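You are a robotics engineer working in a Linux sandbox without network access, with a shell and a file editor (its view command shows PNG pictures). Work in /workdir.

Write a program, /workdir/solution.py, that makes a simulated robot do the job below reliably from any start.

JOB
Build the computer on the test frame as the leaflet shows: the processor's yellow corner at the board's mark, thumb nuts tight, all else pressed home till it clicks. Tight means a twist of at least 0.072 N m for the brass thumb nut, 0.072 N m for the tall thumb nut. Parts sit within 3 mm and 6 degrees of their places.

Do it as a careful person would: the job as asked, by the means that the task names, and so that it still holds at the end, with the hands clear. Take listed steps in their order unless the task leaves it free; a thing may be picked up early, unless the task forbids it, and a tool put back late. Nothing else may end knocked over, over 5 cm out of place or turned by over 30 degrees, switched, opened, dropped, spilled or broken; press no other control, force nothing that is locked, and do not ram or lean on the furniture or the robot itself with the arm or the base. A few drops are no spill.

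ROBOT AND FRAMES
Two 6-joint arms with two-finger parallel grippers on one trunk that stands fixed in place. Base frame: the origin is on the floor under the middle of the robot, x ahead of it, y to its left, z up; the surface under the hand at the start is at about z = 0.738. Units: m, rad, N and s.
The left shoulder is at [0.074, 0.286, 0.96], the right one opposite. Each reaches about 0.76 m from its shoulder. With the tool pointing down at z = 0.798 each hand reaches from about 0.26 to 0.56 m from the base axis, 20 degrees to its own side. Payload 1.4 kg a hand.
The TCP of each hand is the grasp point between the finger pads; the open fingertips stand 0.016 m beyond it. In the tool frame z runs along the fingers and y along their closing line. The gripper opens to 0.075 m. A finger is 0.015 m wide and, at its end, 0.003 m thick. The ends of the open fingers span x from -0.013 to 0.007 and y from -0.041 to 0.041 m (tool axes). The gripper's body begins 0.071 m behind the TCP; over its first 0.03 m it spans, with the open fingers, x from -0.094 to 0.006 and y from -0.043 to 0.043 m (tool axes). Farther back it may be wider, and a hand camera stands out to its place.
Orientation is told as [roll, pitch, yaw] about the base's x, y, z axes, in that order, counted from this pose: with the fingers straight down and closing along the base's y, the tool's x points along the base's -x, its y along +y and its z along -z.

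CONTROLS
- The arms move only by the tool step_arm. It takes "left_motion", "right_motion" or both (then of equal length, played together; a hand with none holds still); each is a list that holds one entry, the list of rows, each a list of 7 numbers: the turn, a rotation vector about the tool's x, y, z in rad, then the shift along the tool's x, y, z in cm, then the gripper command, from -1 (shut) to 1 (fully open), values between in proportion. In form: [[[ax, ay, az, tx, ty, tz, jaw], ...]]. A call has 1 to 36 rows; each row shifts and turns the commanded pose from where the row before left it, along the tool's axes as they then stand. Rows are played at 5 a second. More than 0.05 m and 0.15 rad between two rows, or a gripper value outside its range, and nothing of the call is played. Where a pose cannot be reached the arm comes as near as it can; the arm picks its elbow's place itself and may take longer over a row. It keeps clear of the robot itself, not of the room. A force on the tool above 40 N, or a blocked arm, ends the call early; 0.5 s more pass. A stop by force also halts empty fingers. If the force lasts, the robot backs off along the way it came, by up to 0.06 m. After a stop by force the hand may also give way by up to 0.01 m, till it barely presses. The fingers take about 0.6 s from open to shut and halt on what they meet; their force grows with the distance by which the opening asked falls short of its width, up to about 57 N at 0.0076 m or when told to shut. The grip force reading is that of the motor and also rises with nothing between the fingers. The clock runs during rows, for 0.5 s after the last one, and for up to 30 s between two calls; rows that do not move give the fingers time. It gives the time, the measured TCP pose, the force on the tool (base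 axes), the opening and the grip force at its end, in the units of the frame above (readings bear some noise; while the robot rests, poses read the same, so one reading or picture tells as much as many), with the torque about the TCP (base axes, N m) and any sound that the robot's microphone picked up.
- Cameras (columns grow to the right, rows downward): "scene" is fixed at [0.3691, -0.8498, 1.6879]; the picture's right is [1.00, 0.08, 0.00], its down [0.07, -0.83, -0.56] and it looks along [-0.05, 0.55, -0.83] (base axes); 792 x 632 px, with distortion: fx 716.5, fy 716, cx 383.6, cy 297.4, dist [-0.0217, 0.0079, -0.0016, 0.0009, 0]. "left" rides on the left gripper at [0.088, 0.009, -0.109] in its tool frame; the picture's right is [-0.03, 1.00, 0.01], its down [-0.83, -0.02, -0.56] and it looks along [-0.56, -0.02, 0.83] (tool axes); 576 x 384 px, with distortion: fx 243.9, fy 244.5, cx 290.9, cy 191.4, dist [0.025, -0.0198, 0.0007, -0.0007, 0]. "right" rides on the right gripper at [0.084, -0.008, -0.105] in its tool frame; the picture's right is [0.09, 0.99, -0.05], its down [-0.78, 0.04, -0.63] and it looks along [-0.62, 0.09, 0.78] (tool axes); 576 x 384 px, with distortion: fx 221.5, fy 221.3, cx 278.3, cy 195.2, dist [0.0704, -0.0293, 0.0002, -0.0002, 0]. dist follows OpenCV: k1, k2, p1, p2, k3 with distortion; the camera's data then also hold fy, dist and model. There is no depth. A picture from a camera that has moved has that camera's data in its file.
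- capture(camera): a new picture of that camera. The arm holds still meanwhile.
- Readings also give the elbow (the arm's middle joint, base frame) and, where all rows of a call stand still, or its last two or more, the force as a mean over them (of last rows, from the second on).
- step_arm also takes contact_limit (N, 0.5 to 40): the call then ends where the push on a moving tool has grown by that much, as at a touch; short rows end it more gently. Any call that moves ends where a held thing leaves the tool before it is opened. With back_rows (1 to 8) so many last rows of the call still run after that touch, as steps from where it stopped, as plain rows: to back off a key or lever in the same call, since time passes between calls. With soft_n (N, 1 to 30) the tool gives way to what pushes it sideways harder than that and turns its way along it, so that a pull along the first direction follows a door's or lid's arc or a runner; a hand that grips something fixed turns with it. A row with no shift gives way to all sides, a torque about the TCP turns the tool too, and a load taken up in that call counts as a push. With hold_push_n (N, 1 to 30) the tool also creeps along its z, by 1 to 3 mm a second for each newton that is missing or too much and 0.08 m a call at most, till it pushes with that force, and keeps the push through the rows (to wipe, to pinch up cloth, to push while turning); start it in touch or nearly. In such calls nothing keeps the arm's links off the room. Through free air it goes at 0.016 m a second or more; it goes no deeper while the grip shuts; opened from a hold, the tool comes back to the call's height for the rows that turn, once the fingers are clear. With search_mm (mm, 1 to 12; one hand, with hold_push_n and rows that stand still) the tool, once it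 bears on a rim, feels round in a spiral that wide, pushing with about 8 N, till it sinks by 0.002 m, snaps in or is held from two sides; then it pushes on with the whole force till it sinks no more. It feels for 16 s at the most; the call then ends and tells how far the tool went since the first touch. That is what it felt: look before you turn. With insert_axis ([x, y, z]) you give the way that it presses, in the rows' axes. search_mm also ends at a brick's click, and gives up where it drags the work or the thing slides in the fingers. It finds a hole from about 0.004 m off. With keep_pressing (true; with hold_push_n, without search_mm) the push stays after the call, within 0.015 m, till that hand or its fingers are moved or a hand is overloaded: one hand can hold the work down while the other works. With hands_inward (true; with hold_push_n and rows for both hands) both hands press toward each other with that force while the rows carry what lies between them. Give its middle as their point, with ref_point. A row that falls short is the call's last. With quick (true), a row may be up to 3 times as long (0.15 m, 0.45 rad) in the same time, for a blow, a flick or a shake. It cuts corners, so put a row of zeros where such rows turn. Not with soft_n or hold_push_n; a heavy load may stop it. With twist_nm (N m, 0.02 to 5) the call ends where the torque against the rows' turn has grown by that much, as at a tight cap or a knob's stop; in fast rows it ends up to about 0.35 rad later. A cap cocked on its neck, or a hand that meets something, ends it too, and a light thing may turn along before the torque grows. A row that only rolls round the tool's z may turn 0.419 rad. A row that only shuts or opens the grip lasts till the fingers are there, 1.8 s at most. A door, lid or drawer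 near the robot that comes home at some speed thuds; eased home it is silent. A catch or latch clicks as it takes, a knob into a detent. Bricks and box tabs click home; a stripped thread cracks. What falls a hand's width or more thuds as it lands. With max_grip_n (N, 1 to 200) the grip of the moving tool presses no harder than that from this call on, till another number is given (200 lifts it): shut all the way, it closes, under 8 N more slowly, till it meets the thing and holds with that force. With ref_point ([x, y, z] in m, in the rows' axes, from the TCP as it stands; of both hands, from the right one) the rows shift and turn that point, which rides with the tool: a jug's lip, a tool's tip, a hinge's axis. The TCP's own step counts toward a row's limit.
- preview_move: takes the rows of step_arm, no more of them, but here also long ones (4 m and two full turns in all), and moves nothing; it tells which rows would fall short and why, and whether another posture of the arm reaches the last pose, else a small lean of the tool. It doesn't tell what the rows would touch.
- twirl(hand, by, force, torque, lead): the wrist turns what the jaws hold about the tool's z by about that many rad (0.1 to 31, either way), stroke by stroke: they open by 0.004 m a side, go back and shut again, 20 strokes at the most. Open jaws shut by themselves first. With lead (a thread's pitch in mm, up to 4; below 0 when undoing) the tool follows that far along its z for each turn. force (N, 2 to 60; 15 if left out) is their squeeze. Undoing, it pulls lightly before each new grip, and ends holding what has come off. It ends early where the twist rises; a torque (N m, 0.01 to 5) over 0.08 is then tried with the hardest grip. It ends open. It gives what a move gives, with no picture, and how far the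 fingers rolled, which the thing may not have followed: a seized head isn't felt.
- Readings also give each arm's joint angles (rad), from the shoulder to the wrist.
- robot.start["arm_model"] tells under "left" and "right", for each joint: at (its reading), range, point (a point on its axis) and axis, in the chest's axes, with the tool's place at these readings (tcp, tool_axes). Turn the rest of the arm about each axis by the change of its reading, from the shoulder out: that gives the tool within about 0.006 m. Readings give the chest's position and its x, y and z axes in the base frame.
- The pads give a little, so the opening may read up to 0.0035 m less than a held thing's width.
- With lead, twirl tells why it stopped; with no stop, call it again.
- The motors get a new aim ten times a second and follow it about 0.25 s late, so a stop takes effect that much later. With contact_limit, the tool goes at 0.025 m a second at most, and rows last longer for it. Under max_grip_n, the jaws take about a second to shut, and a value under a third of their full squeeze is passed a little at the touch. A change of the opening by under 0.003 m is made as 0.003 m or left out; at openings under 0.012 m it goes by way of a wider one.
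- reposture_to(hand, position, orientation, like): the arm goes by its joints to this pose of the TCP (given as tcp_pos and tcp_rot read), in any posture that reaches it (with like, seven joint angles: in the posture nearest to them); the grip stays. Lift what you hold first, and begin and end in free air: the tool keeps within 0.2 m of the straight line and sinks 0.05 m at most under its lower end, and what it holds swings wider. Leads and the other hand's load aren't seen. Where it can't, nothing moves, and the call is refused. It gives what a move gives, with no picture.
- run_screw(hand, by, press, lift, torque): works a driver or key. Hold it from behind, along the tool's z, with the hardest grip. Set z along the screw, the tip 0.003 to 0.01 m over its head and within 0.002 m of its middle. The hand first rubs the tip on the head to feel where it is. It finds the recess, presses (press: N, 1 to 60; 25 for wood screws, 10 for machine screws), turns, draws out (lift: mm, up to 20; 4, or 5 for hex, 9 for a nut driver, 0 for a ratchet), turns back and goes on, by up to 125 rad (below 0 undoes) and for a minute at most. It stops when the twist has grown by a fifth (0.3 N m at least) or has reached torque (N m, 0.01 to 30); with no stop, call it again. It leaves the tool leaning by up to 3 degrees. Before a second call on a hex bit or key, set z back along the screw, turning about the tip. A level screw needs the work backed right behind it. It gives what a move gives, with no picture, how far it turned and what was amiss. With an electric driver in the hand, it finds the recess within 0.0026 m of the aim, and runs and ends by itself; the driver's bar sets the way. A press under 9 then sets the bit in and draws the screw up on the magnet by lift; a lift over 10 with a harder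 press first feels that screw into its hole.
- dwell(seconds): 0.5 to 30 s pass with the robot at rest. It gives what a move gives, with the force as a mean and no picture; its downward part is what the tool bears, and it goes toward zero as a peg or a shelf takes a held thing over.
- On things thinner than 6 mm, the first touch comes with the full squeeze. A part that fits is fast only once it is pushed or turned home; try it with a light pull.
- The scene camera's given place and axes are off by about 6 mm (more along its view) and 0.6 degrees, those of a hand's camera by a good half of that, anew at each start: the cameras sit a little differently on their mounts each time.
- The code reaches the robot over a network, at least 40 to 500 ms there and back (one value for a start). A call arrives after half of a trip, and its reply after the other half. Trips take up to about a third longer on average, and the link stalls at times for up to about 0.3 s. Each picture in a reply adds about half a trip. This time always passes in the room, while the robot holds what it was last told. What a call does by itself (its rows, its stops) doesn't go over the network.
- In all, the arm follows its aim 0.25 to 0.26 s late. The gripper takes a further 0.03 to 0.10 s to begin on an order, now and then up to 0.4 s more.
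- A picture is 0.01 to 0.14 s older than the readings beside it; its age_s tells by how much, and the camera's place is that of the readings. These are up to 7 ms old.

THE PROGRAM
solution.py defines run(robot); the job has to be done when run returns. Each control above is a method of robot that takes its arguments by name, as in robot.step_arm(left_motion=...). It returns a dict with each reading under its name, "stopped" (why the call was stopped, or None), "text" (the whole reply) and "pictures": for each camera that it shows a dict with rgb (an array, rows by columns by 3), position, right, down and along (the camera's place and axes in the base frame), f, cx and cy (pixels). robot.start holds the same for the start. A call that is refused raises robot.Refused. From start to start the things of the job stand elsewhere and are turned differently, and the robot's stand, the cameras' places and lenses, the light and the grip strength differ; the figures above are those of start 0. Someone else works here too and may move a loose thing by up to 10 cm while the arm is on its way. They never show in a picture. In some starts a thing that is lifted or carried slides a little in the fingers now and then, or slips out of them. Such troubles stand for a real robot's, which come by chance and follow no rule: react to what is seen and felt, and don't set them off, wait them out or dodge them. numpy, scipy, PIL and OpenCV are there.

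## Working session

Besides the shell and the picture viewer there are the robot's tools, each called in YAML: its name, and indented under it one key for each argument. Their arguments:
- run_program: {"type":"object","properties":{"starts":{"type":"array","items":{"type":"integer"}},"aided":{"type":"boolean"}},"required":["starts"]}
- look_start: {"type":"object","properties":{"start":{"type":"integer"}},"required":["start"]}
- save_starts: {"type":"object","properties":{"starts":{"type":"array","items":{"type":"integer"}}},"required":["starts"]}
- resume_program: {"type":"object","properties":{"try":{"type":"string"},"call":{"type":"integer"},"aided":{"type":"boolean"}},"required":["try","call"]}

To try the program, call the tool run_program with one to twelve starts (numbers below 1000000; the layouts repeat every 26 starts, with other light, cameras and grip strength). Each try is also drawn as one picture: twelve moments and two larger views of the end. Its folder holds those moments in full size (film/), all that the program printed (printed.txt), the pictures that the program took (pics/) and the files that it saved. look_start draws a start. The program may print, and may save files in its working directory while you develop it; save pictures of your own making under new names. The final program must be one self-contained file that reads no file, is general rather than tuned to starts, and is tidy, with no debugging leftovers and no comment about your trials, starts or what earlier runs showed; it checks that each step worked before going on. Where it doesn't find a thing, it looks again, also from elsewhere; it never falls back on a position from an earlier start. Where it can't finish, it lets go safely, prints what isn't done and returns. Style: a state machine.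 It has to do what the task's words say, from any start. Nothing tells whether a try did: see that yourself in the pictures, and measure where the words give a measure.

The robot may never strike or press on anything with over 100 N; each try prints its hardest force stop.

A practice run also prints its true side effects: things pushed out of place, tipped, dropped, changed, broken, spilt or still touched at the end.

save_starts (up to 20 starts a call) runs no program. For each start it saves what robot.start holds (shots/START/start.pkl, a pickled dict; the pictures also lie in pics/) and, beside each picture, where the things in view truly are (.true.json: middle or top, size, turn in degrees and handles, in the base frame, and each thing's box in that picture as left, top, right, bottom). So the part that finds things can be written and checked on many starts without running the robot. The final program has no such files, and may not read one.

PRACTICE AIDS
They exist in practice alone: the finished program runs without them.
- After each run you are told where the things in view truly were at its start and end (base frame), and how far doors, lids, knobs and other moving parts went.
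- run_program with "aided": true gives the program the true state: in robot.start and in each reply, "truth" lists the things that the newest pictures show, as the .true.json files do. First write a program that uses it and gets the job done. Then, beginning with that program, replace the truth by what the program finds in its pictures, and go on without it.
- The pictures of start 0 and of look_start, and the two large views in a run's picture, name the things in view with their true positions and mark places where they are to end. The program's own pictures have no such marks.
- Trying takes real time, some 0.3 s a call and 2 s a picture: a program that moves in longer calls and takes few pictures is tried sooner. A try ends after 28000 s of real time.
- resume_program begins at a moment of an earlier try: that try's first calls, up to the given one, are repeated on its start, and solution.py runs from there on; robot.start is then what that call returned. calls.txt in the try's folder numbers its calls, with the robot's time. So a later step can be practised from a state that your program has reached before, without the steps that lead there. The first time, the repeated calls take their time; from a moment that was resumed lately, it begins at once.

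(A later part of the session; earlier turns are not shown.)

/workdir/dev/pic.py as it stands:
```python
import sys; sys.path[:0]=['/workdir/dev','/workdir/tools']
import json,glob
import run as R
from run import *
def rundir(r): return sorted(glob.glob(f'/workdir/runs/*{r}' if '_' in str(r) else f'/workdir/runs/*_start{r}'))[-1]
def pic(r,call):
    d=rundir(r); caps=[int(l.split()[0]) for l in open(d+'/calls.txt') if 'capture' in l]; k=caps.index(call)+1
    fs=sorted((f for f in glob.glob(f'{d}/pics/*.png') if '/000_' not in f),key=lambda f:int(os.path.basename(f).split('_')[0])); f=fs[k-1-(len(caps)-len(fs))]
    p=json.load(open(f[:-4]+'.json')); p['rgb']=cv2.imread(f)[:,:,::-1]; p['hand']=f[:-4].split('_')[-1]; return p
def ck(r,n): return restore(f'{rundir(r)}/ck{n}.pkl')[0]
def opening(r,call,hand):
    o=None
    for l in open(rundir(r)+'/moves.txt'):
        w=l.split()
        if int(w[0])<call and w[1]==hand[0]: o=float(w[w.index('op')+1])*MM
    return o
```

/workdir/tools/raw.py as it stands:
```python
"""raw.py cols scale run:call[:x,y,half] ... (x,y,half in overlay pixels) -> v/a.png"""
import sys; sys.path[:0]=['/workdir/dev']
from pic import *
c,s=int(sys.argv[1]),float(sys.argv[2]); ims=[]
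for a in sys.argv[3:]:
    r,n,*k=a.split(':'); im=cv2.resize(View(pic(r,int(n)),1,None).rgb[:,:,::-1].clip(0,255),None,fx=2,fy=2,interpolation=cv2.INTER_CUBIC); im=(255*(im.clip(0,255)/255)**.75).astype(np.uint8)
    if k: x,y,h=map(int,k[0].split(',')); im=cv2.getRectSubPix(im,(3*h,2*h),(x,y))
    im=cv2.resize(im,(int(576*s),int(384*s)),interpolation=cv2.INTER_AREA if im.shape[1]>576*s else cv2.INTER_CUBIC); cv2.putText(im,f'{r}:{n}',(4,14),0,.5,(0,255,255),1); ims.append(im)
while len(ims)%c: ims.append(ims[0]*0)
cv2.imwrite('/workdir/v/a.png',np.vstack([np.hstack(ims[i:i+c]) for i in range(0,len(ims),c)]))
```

View /workdir/v/a.png

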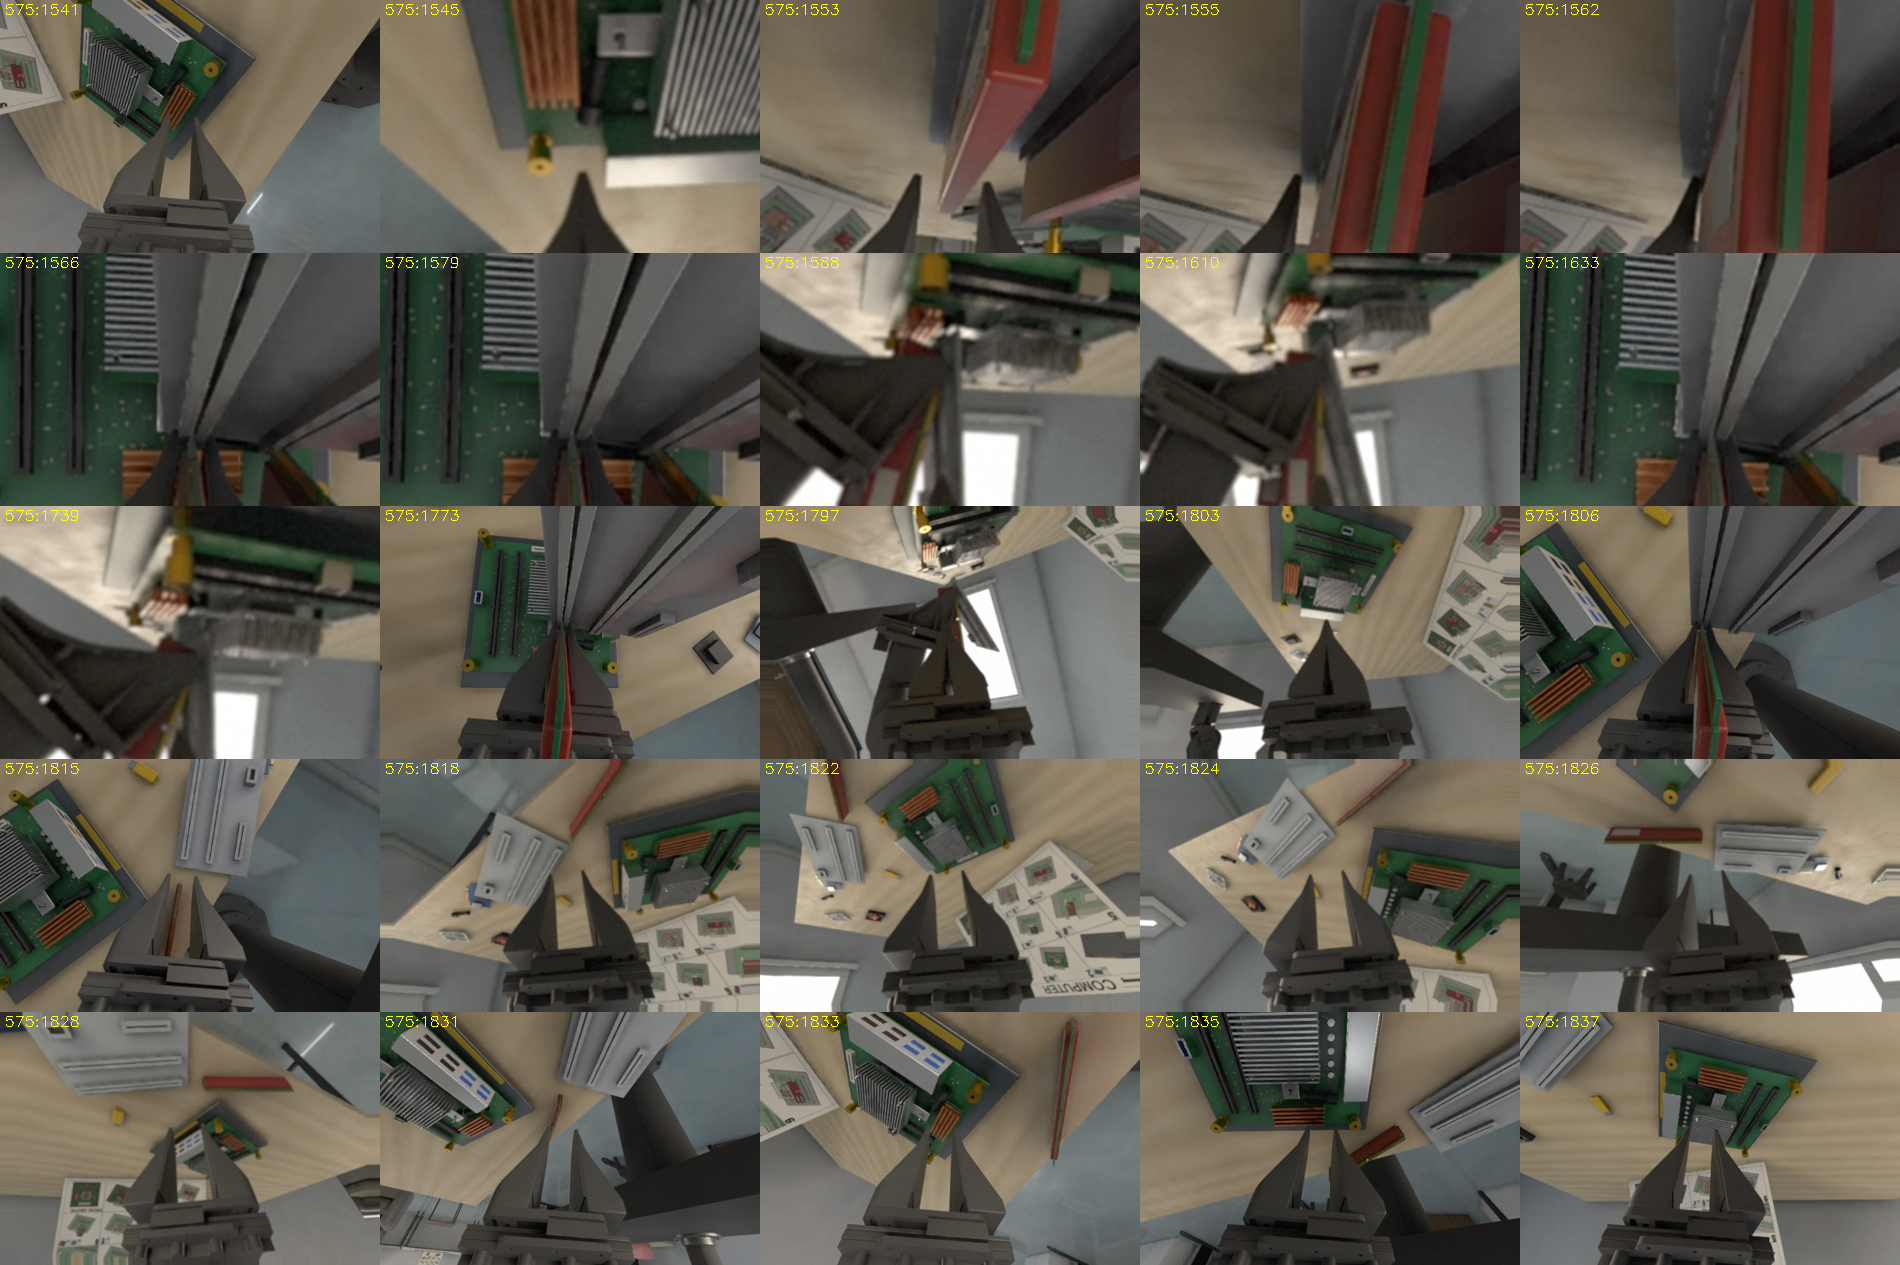

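```bash
cd /workdir && rm -f v/a.png && python tools/raw.py 4 0.66 575:1517 575:1518 575:1520 575:1522 575:1527 575:1529 575:1531 575:1533 575:1537 575:1539 575:1541 575:1545 575:1548 575:1553 575:1555 575:1562; sed -n 1509,1564p runs/077_start575/calls.txt | awk '{printf "%s:%s:%s ",$1,$2,substr($4,1,1)}'
```

```text
1509:2401.0:c 1510:2401.8:s 1511:2402.6:s 1512:2404.0:s 1513:2404.8:s 1514:2406.8:s 1515:2407.5:s 1516:2413.0:s 1517:2413.0:c 1518:2413.2:c 1519:2417.4:s 1520:2417.4:c 1521:2421.8:s 1522:2421.9:c 1523:2423.2:s 1524:2425.2:s 1525:2425.9:s 1526:2431.4:s 1527:2431.5:c 1528:2433.4:s 1529:2433.4:c 1530:2437.0:s 1531:2437.0:c 1532:2442.8:s 1533:2442.8:c 1534:2449.4:s 1535:2450.1:r 1536:2456.9:s 1537:2457.0:c 1538:2468.8:s 1539:2468.8:c 1540:2472.0:s 1541:2472.1:c 1542:2478.1:s 1543:2478.8:r 1544:2484.4:s 1545:2484.5:c 1546:2507.0:s 1547:2512.4:s 1548:2512.4:c 1549:2514.3:s 1550:2515.2:s 1551:2516.3:s 1552:2517.0:s 1553:2517.1:c 1554:2518.3:s 1555:2518.4:c 1556:2519.2:s 1557:2520.0:s 1558:2520.9:s 1559:2521.6:s 1560:2522.4:s 1561:2524.0:s 1562:2524.0:c 1563:2525.9:s 1564:2525.9:c 
```

View /workdir/v/a.png

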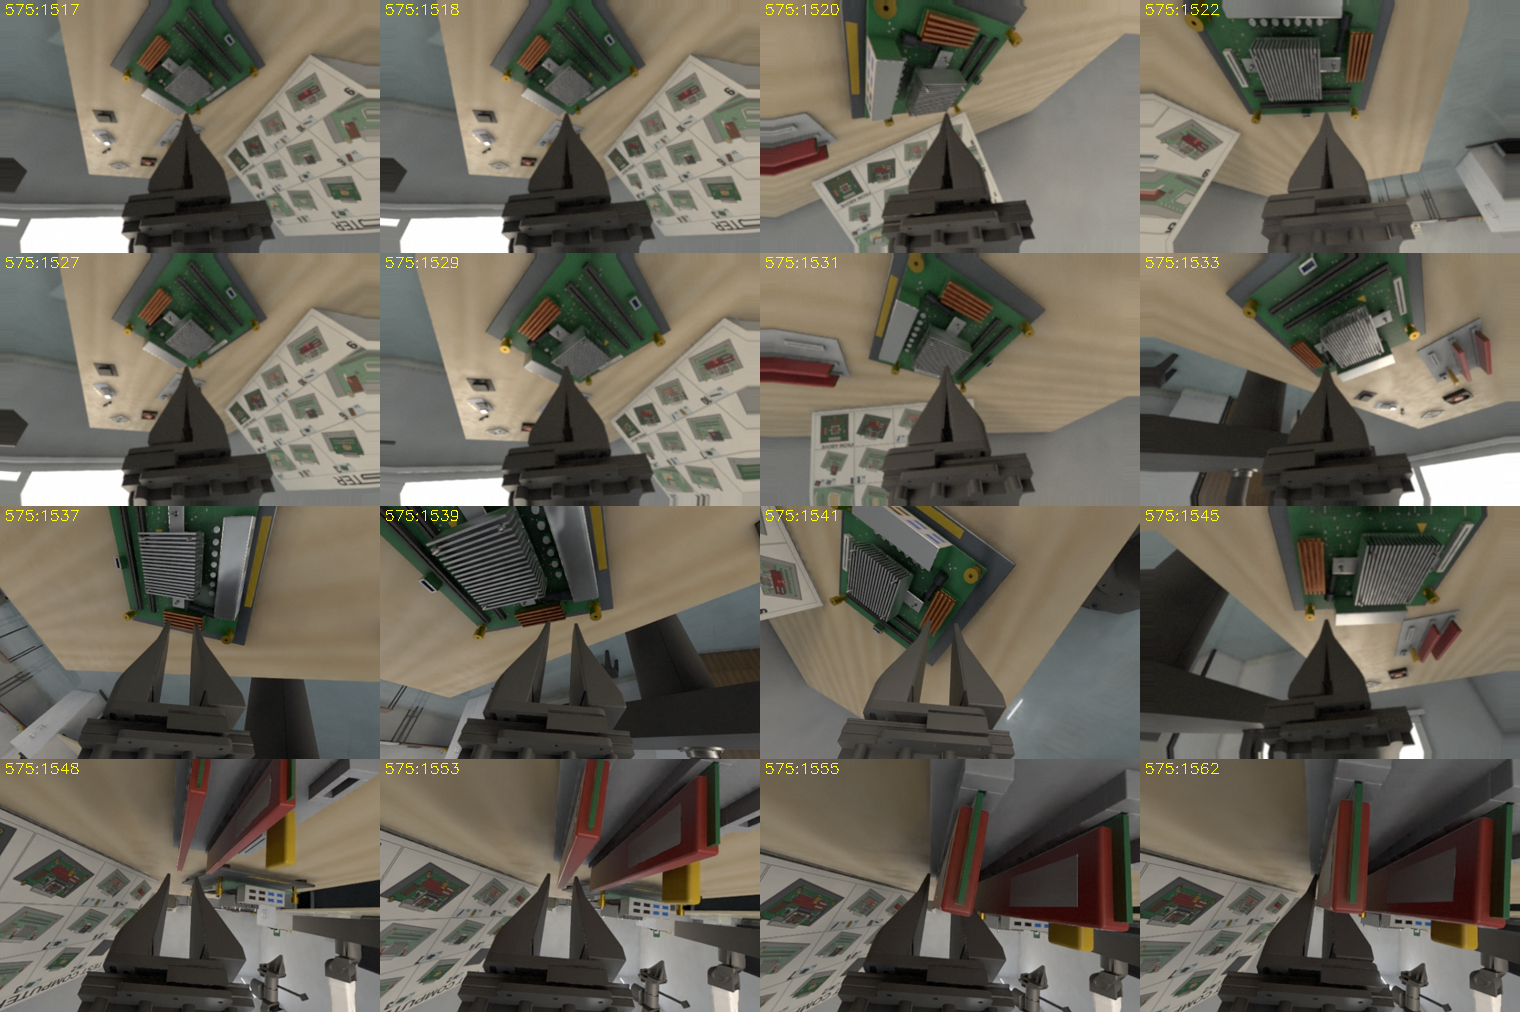

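```bash
cd /workdir && cat src/h_world.py; cat dev/replay.py
```

```text
# ---------------------------------------------------------------------------------------------
# What is known of the things on the table, kept up to date from the hands' pictures
# ---------------------------------------------------------------------------------------------

class Thing:
    """A part whose pose is kept against its parent: the table, an arm or another thing. No parent: not found."""

    def __init__(self, world, kind):
        self.world, self.kind, self.guise = world, kind, kind
        self.parent, self.grasp, self.hint, self.home, self.seated = None, None, None, None, False
        self.pose = UnknownPose(world.belief, np.eye(4), 0.0)
        self.evidence, self.looks, self.failures = np.zeros(len(kind.lookalikes)), 0, collections.Counter()
        self.wobble, self.denied, self.set_downs = kind.wobble, False, 0

    def support(self):
        if self.parent is None:
            raise Setback(f"the {self.kind.name} has been lost from sight")
        return self.parent

    def placed(self):
        return self.support().placed() @ self.pose.placed()

    @property
    def T(self):
        return self.support().T @ self.pose.T

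    @property
    def found(self):
        return self.parent.found if isinstance(self.parent, Thing) else self.parent is not None

    @property
    def shape(self):
        return self.kind.shape.scaled(self.world.size)

    @property
    def middle(self):
        return apply(self.T, self.shape.middle[None])[0]

    @property
    def lookalikes(self):
        return pose(self.kind.lookalikes[:, :3, :3], self.kind.lookalikes[:, :3, 3] * self.world.size)

    @property
    def certainty(self):
        """How strong the evidence is that the part lies this way round."""
        return -self.evidence[1:].max(initial=-np.inf)

    def chain(self):
        """The things that carry this one, the lowest first, and then this one."""
        return [*(self.parent.chain() if isinstance(self.parent, Thing) else ()), self]

    def riders(self):
        return [thing for thing in self.world.things if thing.parent is self]

    def load(self):
        """This thing and all that moves with it."""
        return [thing for thing in self.world.known() if self in thing.chain()]

    def attach(self, parent, placed=None, covariance=0.0, seated=False):
        self.pose.assign(parent.placed().inverse() @ (placed or self.placed()), covariance)
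        self.parent, self.seated = parent, seated

    def lose(self):
        """Forget the pose, but for a hint of where to look. The board takes on the guise of all that has been fitted to it."""
        for rider in self.riders() if self.kind is TRAY else ():
            rider.lose()
        if self.kind is BOARD and self.found and self.riders():
            places = {one: inverse(self.T) @ one.T for one in self.load()}
            self.guise = Kind("computer", [solid.moved(pose(T[:3, :3], T[:3, 3] / self.world.size)) for one, T in places.items()
                                           for solid in one.kind.solids], wobble=self.kind.wobble)
        self.hint, self.parent = self.T if self.found else self.hint, None

    def last_place(self):
        """The place on the table under the hint."""
        return np.r_[apply(self.hint, self.shape.middle[None])[0, :2], self.world.level + 0.015]

    def relabel(self, turned):
        """Give the part other axes of its own, without moving it."""
        self.pose.assign(self.pose.placed() @ turned, 0.0)
        for rider in self.riders():
            rider.pose.assign(self.world.belief.certain(inverse(turned)) @ rider.pose.placed(), 0.0)

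    def play(self, axes, degrees, millimetres):
        return play(self.T, axes, degrees, millimetres)

    def doubt(self, share):
        """Allow that the part has used some share of its freedom."""
        self.pose.loosen(share * self.freedom())
        self.looks = 0

    def freedom(self):
        """How the part may have moved unnoticed: sliding between the fingers, or on what it lies on."""
        if isinstance(self.parent, Arm):
            give = 0.4 if self.kind is MEMORY else 1.5
            return self.play(self.parent.T @ shift((0, 0, 0.01)), (give, 8, give), (3, 0.4, 3))
        if self.seated:
            return self.play(shift(self.middle), 0.01, (0.15, 0.15, 0.01))
        tilt = 1.5 if isinstance(self.parent, Thing) else self.wobble
        return self.play(shift(self.middle), (tilt, tilt, 5), (4, 4, min(tilt, 1)))


def range_doubt(T, middle):
    """Covariance of what a camera tells poorly of a small, far thing at a pose: its distance and its slant."""
    ray = middle - inverse(T)[:3, 3]
    along, A = np.outer(unit(ray), unit(ray)), adjoint(shift(middle)) * (ray @ ray)
    return A @ np.block([[0.8 ** 2 * (np.eye(3) - along), 0 * along], [0 * along, 0.06 ** 2 * along]]) @ A.T


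class World:
    def __init__(self, robot, kinds):
        self.belief = Belief()
        self.arms = [Arm(robot, hand, self.belief) for hand in SHOULDER]
        self.scale = Unknown(self.belief, [0.97], 0.04)
        self.table = UnknownPose(self.belief, shift((0, 0, 0.74)), spread(0, (0, 0, 8)))
        self.things = [Thing(self, kind) for kind in kinds]
        self.chart = None

    @property
    def size(self):
        return self.scale.value[0]

    @property
    def level(self):
        return self.table.T[2, 3]

    def sized(self, place):
        """A shift given in mm at full size."""
        offset = np.array(place) * MM
        return Placed(shift(offset * self.size), np.outer(np.r_[0, 0, 0, offset], self.scale.J))

    def known(self, but=()):
        return [thing for thing in self.things if thing.found and thing not in but]

    def of_kind(self, *kinds):
        return [thing for thing in self.things if thing.kind in kinds]

    def held_by(self, arm):
        return next((thing for thing in self.things if thing.parent is arm), None)

    def other(self, arm):
        return self.arms[arm is self.arms[0]]

    def bodies(self, view, but=()):
        """Shapes and poses, in the camera's axes, of all that may show in a view."""
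        eye = inverse(view.arm.T @ view.arm.mount.T)
        hands = [(shape, eye @ arm.T) for arm, shape in view.hands]
        return [*hands, (SHOULDER_BAR, eye), *[(thing.shape, eye @ thing.T) for thing in self.known(but)]]

    def look(self, arm):
        """A new picture, with the arms as they stand now."""
        view = View(arm.capture(), arm.tint, np.median(arm.woods, 0))
        arm.woods.append(view.wood)
        view.hands = [(copy.copy(one), Shape(finger_solids(one.opening) + palm_solids(one.opening))) for one in (arm, self.other(arm))]
        view.arm = view.hands[0][0]
        return view

    def seen_from(self, view, placed):
        """A pose in the camera's axes. A kit that is larger than believed looks nearer."""
        seen = view.arm.camera().inverse() @ placed
        seen.J[3:] -= np.outer(seen.T[:3, 3] @ seen.T[:3, :3] / self.size, self.scale.J)
        return seen

    def reading(self, seen, fit):
        """A fit as a measurement for the filter."""
        damping = np.linalg.inv(self.belief.covariance(seen.J) + spread(2, 3)) * 0.1
        miss = to_twist(inverse(seen.T) @ fit.pose) + np.linalg.solve(fit.information + damping, fit.gradient)
        return seen.J, miss, fit.information / 4

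    def learn(self, J, miss, information):
        self.belief.update(J, miss, information / max(1, self.belief.surprise(J, miss, information) / 14) ** 2)

    def see_fingers(self, view):
        """The fingers in a picture tell where the camera sits on the hand."""
        seen = view.arm.mount.placed().inverse()
        fit = Fit(view, Shape(finger_solids(view.arm.opening)), seen.T, self.belief.covariance(seen.J) + spread(0.3, 1),
                  [(Shape(palm_solids(view.arm.opening)), seen.T)], (12, 6, 3, 2))
        self.last = fit, 0, 0  #DBG
        if fit.quality > 0.55:
            J, miss, information = self.reading(seen, fit)
            self.learn(J, miss, blunted(information, play(np.eye(4), shift((0, 0, 0.012)), 1.2, 0.4)))

    def tell_apart(self, view, thing, fit, doubt, others):
        """Add to the evidence on which way round a thing lies, and return the fit for the likeliest way."""
        fits = [fit] + [Fit(view, thing.shape, fit.pose @ turned, doubt, others, (5, 3, 2)) for turned in thing.lookalikes[1:]]
        thing.evidence += lookalike_evidence(view, thing.shape, [one.pose for one in fits], others)
        thing.evidence += [one.quality * min(fit.length, 150) for one in fits]
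        best, ways = thing.evidence.argmax(), thing.lookalikes
        thing.relabel(ways[best])
        thing.evidence = thing.evidence[abs(ways[best] @ ways[:, None] - ways).sum((2, 3)).argmin(1)] - thing.evidence[best]
        return fits[best]

    def track(self, view, thing):
        """Refine a thing's pose. True: it is there; False: it is not; None: the view does not show its place."""
        held, freedom = isinstance(thing.parent, Arm), thing.freedom()
        seen, shape, others = self.seen_from(view, thing.placed()), thing.shape, self.bodies(view, [thing])
        doubt = 2 * self.belief.covariance(seen.J) + spread(0.3, 0.5)
        fit = search(view, shape, seen.T, doubt, others)
        if fit.length < 15:
            return None
        if fit.quality < 0.55 or self.belief.surprise(*self.reading(seen, fit)) > 12:
            moved = search(view, shape, fit.pose, doubt + freedom, others)
            fit = moved if moved.quality > fit.quality + (0.1 if held else 0.02) else fit
        self.last = fit, self.belief.surprise(*self.reading(seen, fit)), self.reading(seen, fit)[1]  #DBG
        thing.denied = fit.quality + (0.4 * max(colour_match(view, shape, fit.pose, others), 0) if thing.kind in NUTS else 0) < 0.4
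        if thing.denied:
            return False
        if not held and thing.certainty < 400:
            fit = self.tell_apart(view, thing, fit, doubt + 0.1 * freedom, others)
        J, miss, information = self.reading(self.seen_from(view, thing.placed()), fit)
        if held and view.arm.hand != thing.parent.hand:
            information = blunted(information, range_doubt(fit.pose, shape.middle))
        elif held and thing.kind is CARD:  # it is seen edge on, and its socket mirrors what lies behind
            information = blunted(information, 25 * range_doubt(fit.pose, shape.middle))
        for share in (0.03, 0.2, 1, 4):
            if fit.quality > 0.5 and self.belief.surprise(J, miss, information) > 14:
                thing.doubt(share)
        thing.looks = thing.looks + 1 if held else 1
        self.learn(J, miss, information / thing.looks ** 2)
        return True
"""replay(run, ckrun, first, last): yields (builder, arm, view, call) for each picture of a run"""
import sys; sys.path[:0]=['/workdir/dev']
from pic import *
def replay(r,ckr,n0,n1):
    b=ck(ckr,n0); w=b.world; d=rundir(r)
    for o in w.things+w.arms+b.seats+[b]:
        for k,v in DEFAULTS.items(): o.__dict__.setdefault(k,v)
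    mv={int(l.split()[0]):l.split() for l in open(d+'/moves.txt')}
    for l in open(d+'/calls.txt'):
        n=int(l.split()[0])
        if not n0<n<=n1: continue
        if 'capture' in l:
            p=pic(r,n); arm=w.arms[p['hand']=='right']; arm.capture=lambda:p; yield b,arm,real_look(w,arm),n
        elif n in mv:
            m=mv[n]; arm=w.arms[m[1]=='r']; h=arm.hand; q=np.array(m[3:9],float)/1e3; T=tool_pose(h,q)@DOWN
            arm.take({'text':'',h+'_opening':float(m[m.index('op')+1])*MM,h+'_joint angles':np.insert(q*JOINT_SIGNS[h]+JOINT_ZEROS,2,0),h+'_tcp_pos':T[:3,3],h+'_tcp_rot':Rotation.from_matrix(T[:3,:3]).as_euler('xyz')})
def tw(A,B): x=to_twist(inverse(A)@B); return '(%.1f %.1f %.1f|%.1f %.1f %.1f)'%(*x[:3]/DEG,*x[3:]/MM)
```

```bash
cd /workdir && cat src/d_vision.py
```

```text
# ---------------------------------------------------------------------------------------------
# Pictures, and fitting a shape's edges to them
# ---------------------------------------------------------------------------------------------

def colour_features(rgb):
    r, g, b = np.moveaxis(np.log(np.maximum(rgb, 0) + np.float32(8)), -1, 0)
    return np.stack([np.log(np.maximum(rgb, 0).mean(-1) + np.float32(8)), r - g, b - g], -1)


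class View:
    """An undistorted picture. Poses handed to its methods are in the camera's axes.

    tint is the camera's colour cast; wood is the table's colour as seen so far, if it has been."""

    def __init__(self, picture, tint, wood):
        self.focal = np.array([picture["f"], picture["fy"]])
        self.centre = np.array([picture["cx"], picture["cy"]])
        self.size = np.array(picture["rgb"].shape[1::-1])
        lens = np.array([[self.focal[0], 0, self.centre[0]], [0, self.focal[1], self.centre[1]], [0, 0, 1]])
        u, v = cv2.initUndistortRectifyMap(lens, np.array(picture["dist"]), None, lens,
                                           tuple(map(int, self.size)), cv2.CV_32FC1)
        self.rgb = cv2.remap(np.float32(picture["rgb"] / tint), u, v, cv2.INTER_CUBIC, borderMode=cv2.BORDER_REPLICATE)
        self.valid = np.pad(((u > 3) & (v > 4) & (u < self.size[0] - 4) & (v < self.size[1] - 4))[3:-3, 3:-3], 3)
        self.features = colour_features(cv2.GaussianBlur(self.rgb, (0, 0), 0.6))
        some = self.features[10:260:3, ::3].reshape(-1, 3)
        if wood is None:
            warmth = some[:, 1] - some[:, 2]
            wood = np.median(some[warmth > 0.6 * np.percentile(warmth, 90)], 0)
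        wooden = some[(abs(some - wood)[:, 1:] < (0.07, 0.09)).all(1)]
        self.wood = np.median(wooden, 0) if len(wooden) > 1500 else wood
        self.palette = np.array(list(PALETTE.values()), np.float32)
        self.palette[:, 0] += self.wood[0]
        self.palette[0, :3] = self.wood

    def project(self, points):
        return points[..., :2] / np.maximum(points[..., 2:], 1e-3) * self.focal + self.centre

    def rays(self, pixels):
        flat = (pixels - self.centre) / self.focal
        return np.concatenate([flat, np.ones_like(flat[..., :1])], -1)

    def cells(self, pixels):
        """Row and column indices of pixels, kept within the picture."""
        whole = np.clip(pixels + 0.5, 0, self.size - 1).astype(int)
        return whole[..., 1], whole[..., 0]

    def sample(self, pixels):
        return cv2.remap(self.rgb, pixels.astype(np.float32), None, cv2.INTER_LINEAR,
                         borderMode=cv2.BORDER_REPLICATE)

    def odds(self, features, material):
        """Likelihood of colours under a material, against a colour that may be anything."""
        entry = self.palette[material]
        distance = sum(np.square((features[..., k] - entry[..., k]) / entry[..., k + 3]) for k in range(3))
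        return 0.12 / entry[..., 3:].prod(-1) / np.square(np.square(1 + distance / 5))

    def likeness(self, features, material):
        return np.log(self.odds(features, material))

    def wooden(self, features):
        return (abs(features - self.wood + (0.1, 0, 0.02)) < (0.6, 0.08, 0.09)).all(-1)

    def uncovered(self, bodies):
        """Mask of the pixels at which none of these (shape, pose) bodies shows."""
        mask = np.uint8(self.valid)
        for shape, T in bodies:
            for block in shape.blocks:
                corners = apply(T, np.array(list(itertools.product(*block.T))))
                if corners[:, 2].max() > 0.01:
                    corners[:, 2] = np.maximum(corners[:, 2], 0.01)
                    cv2.fillConvexPoly(mask, cv2.convexHull(np.int32(self.project(corners).round())), 0)
        return mask

    def cast(self, bodies, pixels):
        """For each pixel: which of the (shape, pose) bodies shows there (-1: none), its face, material and nearness."""
        rays = self.rays(pixels.reshape(-1, 2))
        nearest, body = np.zeros(len(rays)), np.full(len(rays), -1)
        face, material = np.zeros(len(rays), int), np.zeros(len(rays), int)
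        directions = unit(rays)
        for number, (shape, T) in enumerate(bodies):
            middle = T[:3, :3] @ shape.middle + T[:3, 3]
            near = np.flatnonzero(middle @ middle - np.square(directions @ middle) < shape.radius ** 2)
            if len(near):
                nearness, met = shape.cast(inverse(T)[:3, 3], rays[near] @ T[:3, :3])
                nearer = nearness > nearest[near]
                k = near[nearer]
                nearest[k], body[k], face[k] = nearness[nearer], number, met[nearer]
                material[k] = shape.material[met[nearer]]
        return tuple(a.reshape(pixels.shape[:-1]) for a in (body, face, material, nearest))


class Outline:
    """Points on the edges of a shape that show in a view, each with the picture's edges near it."""

    def __init__(self, view, shape, T, others, reach, limit=450):
        self.view = view
        self.spread_points(shape, T, limit)
        if len(self.points):
            self.keep_clear_points(shape, T, others)
        if len(self.points):
            self.find_edges(reach)

    def select(self, keep):
        for name in ("points", "pixels", "normals", "edge", "along"):
            setattr(self, name, getattr(self, name)[keep])

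    def spread_points(self, shape, T, limit):
        view = self.view
        front = (shape.normals @ inverse(T)[:3, 3] > shape.offsets)[shape.sides]
        edges = np.flatnonzero((front.any(1) & shape.sharp) | (front[:, 0] != front[:, 1]))
        ends = apply(T, shape.ends[edges])
        ahead = ends[:, :, 2].min(1) > 0.01
        edges, ends = edges[ahead], ends[ahead]
        spans = np.diff(view.project(ends), axis=1)[:, 0]
        lengths = np.minimum(norm(spans), 500)
        total = np.cumsum(lengths)
        self.spacing = max(1.5, lengths.sum() / (2 * limit))
        stations = np.arange(self.spacing / 2, lengths.sum(), self.spacing)
        k = np.minimum(np.searchsorted(total, stations), len(edges) - 1)
        share = 1 - (total[k] - stations) / lengths[k]
        self.along = share * ends[k, 0, 2] / (share * ends[k, 0, 2] + (1 - share) * ends[k, 1, 2])
        self.edge = edges[k]
        a, b = shape.ends[self.edge, 0], shape.ends[self.edge, 1]
        self.points = a + (b - a) * self.along[:, None]
        self.pixels = view.project(apply(T, self.points))
        self.normals = unit(spans[k]) @ np.array([[0, 1.0], [-1.0, 0]])
        self.select(view.valid[view.cells(self.pixels)])

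    def keep_clear_points(self, shape, T, others):
        """Drop points that are hidden, lie on a seam or the fan's ragged blades, or have another edge right beside them."""
        probes = self.pixels[:, None] + np.array([-1.9, -0.15, 0.15, 1.9])[:, None] * self.normals[:, None]
        body, face, material, _ = self.view.cast([(shape, T), *others], probes)
        face = np.where(body == 0, face, 0)
        own = (body == 0) & (shape.owner[face] == shape.owner[shape.sides[self.edge, :1]])
        alike = material[:, 1] == material[:, 2]
        flush = (body[:, 1] == body[:, 2]) & ((shape.normals[face[:, 1]] * shape.normals[face[:, 2]]).sum(1) > 0.8)
        clean = (material[:, 0] == material[:, 1]) & (material[:, 2] == material[:, 3])
        broad = (face[:, 0] == face[:, 1]) & (face[:, 2] == face[:, 3])
        keep = (own[:, 1] | own[:, 2]) & clean & ~(alike & (flush | ~broad)) & (material[:, 1:3] != MATERIAL["blades"]).all(1)
        self.select(keep)
        self.materials = material[keep, 1:3]
        self.outward = own[keep, 1].astype(float) - own[keep, 2]
        self.trust = np.where(alike[keep] | (self.materials == MATERIAL["mirror"]).any(1), 0.25, 1.0)

    def find_edges(self, reach):
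        """The few likeliest edges across each point: their offsets (px) and how well they suit."""
        view = self.view
        offsets = np.arange(-int(reach) - 3, int(reach) + 4)
        line = self.pixels[:, None] + offsets[:, None] * self.normals[:, None]
        beside = (self.normals @ np.array([[0, 1.0], [-1.0, 0]]))[:, None]
        rgb = (view.sample(line - beside) + view.sample(line) + view.sample(line + beside)) / 3
        slope = norm(rgb[:, 2:] - rgb[:, :-2])
        before, here, after = slope[:, :-2], slope[:, 1:-1], slope[:, 2:]
        features = colour_features(rgb)
        one, other = (view.likeness(features, self.materials[:, k, None]) for k in (0, 1))
        leaning = np.clip(one - other, -3, 3)
        suits = 1 / (1 + np.exp(leaning[:, 4:] - leaning[:, :-4]))
        for side in (one[:, :-4], other[:, 4:]):
            suits *= 0.3 + 0.7 / (1 + np.exp(-side - 1))
        contrast = here / (rgb[:, 2:-2].mean(-1) + 25)
        merit = suits * contrast ** 2 / (contrast ** 2 + 0.15 ** 2) * ((here >= before) & (here > after))
        place = offsets[2:-2] + np.clip(0.5 * (after - before) / np.maximum(2 * here - before - after, 1e-6), -1, 1)
        best = np.argsort(-merit, axis=1)[:, :4]
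        self.offsets, self.merit = np.take_along_axis(place, best, 1), np.take_along_axis(merit, best, 1)

    def pull(self, T, blur):
        """How far the picture's edges lie from the points at pose T (px), and how sure each is."""
        moved = ((self.view.project(apply(T, self.points)) - self.pixels) * self.normals).sum(1)
        misses = self.offsets - moved[:, None]
        votes = self.merit * np.exp(-0.5 * np.square(misses / blur))
        total = votes.sum(1)
        return (votes * misses).sum(1) / (total + 1e-9), total / (total + 0.15)

    def motion(self, T):
        """Pixels that each point moves across its edge for a twist of the shape in its own axes."""
        seen = apply(T, self.points)
        across = self.normals * self.view.focal / seen[:, 2:]
        direction = np.c_[across, -(across * seen[:, :2]).sum(1) / seen[:, 2]] @ T[:3, :3]
        return np.c_[np.cross(self.points, direction), direction]

    def weights(self, sure):
        """Points on one edge err together, so a long edge counts for little more than a short one."""
        company = np.minimum(np.bincount(self.edge, sure)[self.edge], 50 / self.spacing)
        return sure * self.trust / (0.3 ** 2 + company * 0.2 ** 2)

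    def equations(self, T, blur):
        """Normal equations for a twist of the pose. The outline as a whole may look a little fat or thin."""
        miss, sure = self.pull(T, blur)
        rows = np.c_[self.motion(T), self.outward]
        weighted = rows.T * self.weights(sure) / max(1.0, blur)
        H, g = weighted @ rows, weighted @ miss
        link = H[:6, 6] / (H[6, 6] + 1 / 0.2 ** 2)
        return H[:6, :6] - np.outer(link, H[6, :6]), g[:6] - link * g[6]

    def agreement(self, T):
        """Share of the outline that the picture bears out."""
        return float(self.pull(T, 0.8)[1] @ self.trust / (self.trust.sum() + 2))


class Fit:
    """Pose of a shape in a view, refined from a guess with a given spread (covariance of its twist)."""

    def __init__(self, view, shape, guess, spread, others=(), reaches=(8, 4, 2)):
        self.pose, self.information, self.quality, self.length = guess, np.zeros((6, 6)), 0.0, 0.0
        self.gradient, self.radius = np.zeros(6), shape.radius
        prior = np.linalg.inv(spread)
        for reach in reaches:
            self.outline = Outline(view, shape, self.pose, others, reach, 450 if reach < 4 else 250)
            if len(self.outline.points) < 6:
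                return
            for blur in np.geomspace(0.6 * reach, max(0.2 * reach, 0.6), 5):
                H, g = self.outline.equations(self.pose, blur)
                step = np.linalg.solve(H + prior, g - prior @ to_twist(inverse(guess) @ self.pose))
                self.pose = self.pose @ from_twist(step)
        self.information, self.gradient = H, g - H @ step
        self.quality = self.outline.agreement(self.pose)
        self.length = self.outline.trust.sum() * self.outline.spacing

    def resize(self, shape):
        """A larger shape looks the same from as much farther away."""
        self.pose, self.radius = pose(self.pose[:3, :3], self.pose[:3, 3] * shape.radius / self.radius), shape.radius


def search(view, shape, guess, doubt, others):
    """The best of as many fits, from scattered guesses, as the doubt about the pose calls for."""
    middle = adjoint(shift(-shape.middle)) @ doubt @ adjoint(shift(-shape.middle)).T
    astray = np.sqrt(np.trace(middle[3:, 3:]) + np.trace(middle[:3, :3]) * shape.radius ** 2 / 3)
    pixels = astray * view.focal[0] / max(norm(apply(guess, shape.middle[None])[0]), 0.05)
    reaches = [reach for reach in (20, 10) if reach < 2.5 * pixels] + [5, 3, 2]
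    scatter = np.random.default_rng(0).normal(size=(int(min(pixels, 16)), 6)) @ np.linalg.cholesky(doubt).T
    best = Fit(view, shape, guess, doubt, others, reaches)
    for twist in scatter[2:]:
        if best.quality > 0.6 or not best.length:
            break
        fit = Fit(view, shape, guess @ from_twist(0.8 * twist), doubt, others, reaches)
        best = max(best, fit, key=lambda f: f.quality)
    return best


# ---------------------------------------------------------------------------------------------
# Spotting a part anywhere on the table by the pattern of its colours
# ---------------------------------------------------------------------------------------------

CELLS, SPAN = 20, 1.25
ELEVATIONS = np.array([24, 31, 40, 50, 62, 78]) * DEG


def square_grid(count):
    line = ((np.arange(count) + 0.5) * 2 / count - 1) * SPAN
    return np.stack(np.meshgrid(line, line), -1).reshape(-1, 2)


def telling_materials(shape):
    return np.setdiff1d(shape.material, [MATERIAL["mirror"]])


def memberships(view, features, materials):
    """For each colour, how likely it is each of these materials rather than the table or something else."""
    odds = [view.odds(features, material) for material in materials]
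    total = sum(odds) + view.odds(features, 0) + 1
    return np.stack([one / total for one in odds], -1)


def contrast_weights(labels, counted):
    """Weights that score 1 where each material shows just at its labels, among the cells that are counted."""
    labels = labels * counted[:, None]
    centred = (labels - labels.sum(0) / max(counted.sum(), 1)) * counted[:, None]
    shares = np.sqrt(labels.sum(0))
    return centred / np.maximum((centred * labels).sum(0), 1) * shares / max(shares.sum(), 1)


@functools.cache
def stencils(kind, rest, elevation, radii):
    """Ways round in which a part may rest ahead of a camera, and the weights that pick each out.

    radii is its distance, in radii of the part."""
    shape, materials = kind.shape, telling_materials(kind.shape)
    ways = yaws(36)[:max(36 // len(kind.turns), 1) if abs(kind.rests[rest][2, 2]) > 0.9 else 36] @ kind.rests[rest]
    sine, cosine = np.sin(elevation), np.cos(elevation)
    axes = np.array([[0, -1, 0], [-sine, 0, -cosine], [cosine, 0, -sine]])
    rays = np.c_[square_grid(2 * CELLS), np.full(4 * CELLS ** 2, radii)] @ axes
    weights = []
    for way in ways[:, :3, :3]:
        nearness, face = shape.cast(shape.middle - radii * shape.radius * axes[2] @ way, rays @ way)
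        shown = np.where(nearness > 0, shape.material[face], 0)[:, None] == np.r_[materials, MATERIAL["mirror"]]
        labels = shown.reshape(CELLS, 2, CELLS, 2, -1).mean((1, 3))
        counted = (cv2.dilate(labels.sum(-1), np.ones((5, 5))) > 0.3) & (labels[..., -1] < 0.5)
        weights.append(contrast_weights(labels[..., :-1].reshape(CELLS ** 2, -1), counted.ravel()).ravel())
    return ways, np.array(weights, np.float32)


def likely_poses(view, camera, kind, size, rests, level, open_pixels, ground):
    """Poses in which a part may be resting at a level, the likeliest first, for a camera at a pose.

    The part has to show at open pixels, with some pixels of ground about it."""
    shape = kind.shape.scaled(size)
    shares = memberships(view, view.features, telling_materials(shape)) * open_pixels[..., None]
    wood = (np.float32(ground) - np.float32(0.25)) * open_pixels
    height = camera[2, 3] - level - np.ptp(shape.corners @ kind.rests[rests[0]][2, :3]) / 2
    found, cover = [], shares.sum(-1)
    for elevation in ELEVATIONS if height > 0.03 else ():
        radii = max(height / np.sin(elevation) / shape.radius, 1.5)
        cell = view.focal[0] * 2 * SPAN / CELLS / radii
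        if cell < 0.5:
            continue
        soft = cv2.GaussianBlur(shares, (0, 0), 0.4 * cell).reshape(shares.shape)
        step, wide = max(int(cell), 2), int(CELLS * cell / 3) + 1
        wider = int(CELLS * cell * (0.8 + 0.025 / shape.radius))
        promising = (cv2.blur(cover, (wide, wide)) > 0.2) & (cv2.blur(wood, (wider, wider)) >= 0)
        rays = unit(view.rays(np.argwhere(promising[::step, ::step])[:, ::-1] * step)) @ camera[:3, :3].T
        slopes = np.arcsin(-rays[:, 2])
        rays = rays[(ELEVATIONS[abs(slopes[:, None] - ELEVATIONS).argmin(1)] == elevation) & (slopes > 21 * DEG)]
        for batch in np.array_split(rays, len(rays) // 1500 + 1) if len(rays) else ():
            right = unit(np.cross(batch, UP))
            axes = (np.stack([right, np.cross(batch, right), batch], 1) @ camera[:3, :3]).astype(np.float32)
            pixels = view.project(np.c_[square_grid(CELLS), np.full(CELLS ** 2, radii)].astype(np.float32) @ axes)
            patches = cv2.remap(soft, pixels.astype(np.float32), None, cv2.INTER_NEAREST).reshape(len(batch), -1)
            for rest in rests:
                ways, weights = stencils(kind, rest, elevation, 1 / max(round(1 / radii, 1), 0.1))
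                scores = patches @ weights.T
                for k in np.argsort(-scores.max(1))[:60]:
                    way = turn(2, np.arctan2(batch[k, 1], batch[k, 0])) @ ways[scores[k].argmax()]
                    drop = camera[2, 3] - level + ((shape.corners - shape.middle) @ way[2, :3]).min()
                    middle = camera[:3, 3] - batch[k] * drop / batch[k, 2]
                    found.append((scores[k].max(), middle, way, rest))
    chosen = {rest: [] for rest in rests}
    for score, middle, way, rest in sorted(found, key=lambda entry: -entry[0]):
        if score > 0.2 and all(norm((middle - other) @ way[:3, :3] / (shape.high - shape.low + 0.02)) > 0.4 for other in chosen[rest]):
            chosen[rest].append(middle)
            yield shift(middle) @ way @ shift(-shape.middle)


def pixels_around(view, shape, T):
    """A square of pixels that covers a shape and its surroundings."""
    corners = np.clip(view.project(apply(T, shape.corners)), 0, view.size)
    middle, half = (corners.max(0) + corners.min(0)) / 2, np.ptp(corners, axis=0) / 2 + 1
    return (middle + square_grid(48) * half).reshape(48, 48, 2)


def colour_match(view, shape, T, others):
    """How clearly (0 to 1) the colours of a shape stand out at a pose."""
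    pixels, materials = pixels_around(view, shape, T), telling_materials(shape)
    body, _, material, _ = view.cast([(shape, T), *others], pixels)
    counted = cv2.dilate(np.uint8(body == 0), np.ones((9, 9))) * view.valid[view.cells(pixels)] * (material != MATERIAL["mirror"])
    labels = (material[..., None] == materials) & (body == 0)[..., None]
    weights = contrast_weights(labels.reshape(48 * 48, -1), counted.ravel())
    return float(weights.ravel() @ memberships(view, view.features[view.cells(pixels)], materials).ravel())


def lookalike_evidence(view, shape, poses, others):
    """Log likelihoods of poses with much the same outline, from the pixels at which they differ."""
    pixels = pixels_around(view, shape, poses[0])
    materials = np.array([view.cast([(shape, T), *others], pixels)[2] for T in poses])
    differing = (materials != materials[0]).any(0) & view.valid[view.cells(pixels)]
    likeness = np.clip(view.likeness(view.features[view.cells(pixels[differing])], materials[:, differing]), -2, 2)
    return likeness.sum(1) * min(np.prod(pixels[1, 1] - pixels[0, 0]), 1)
```

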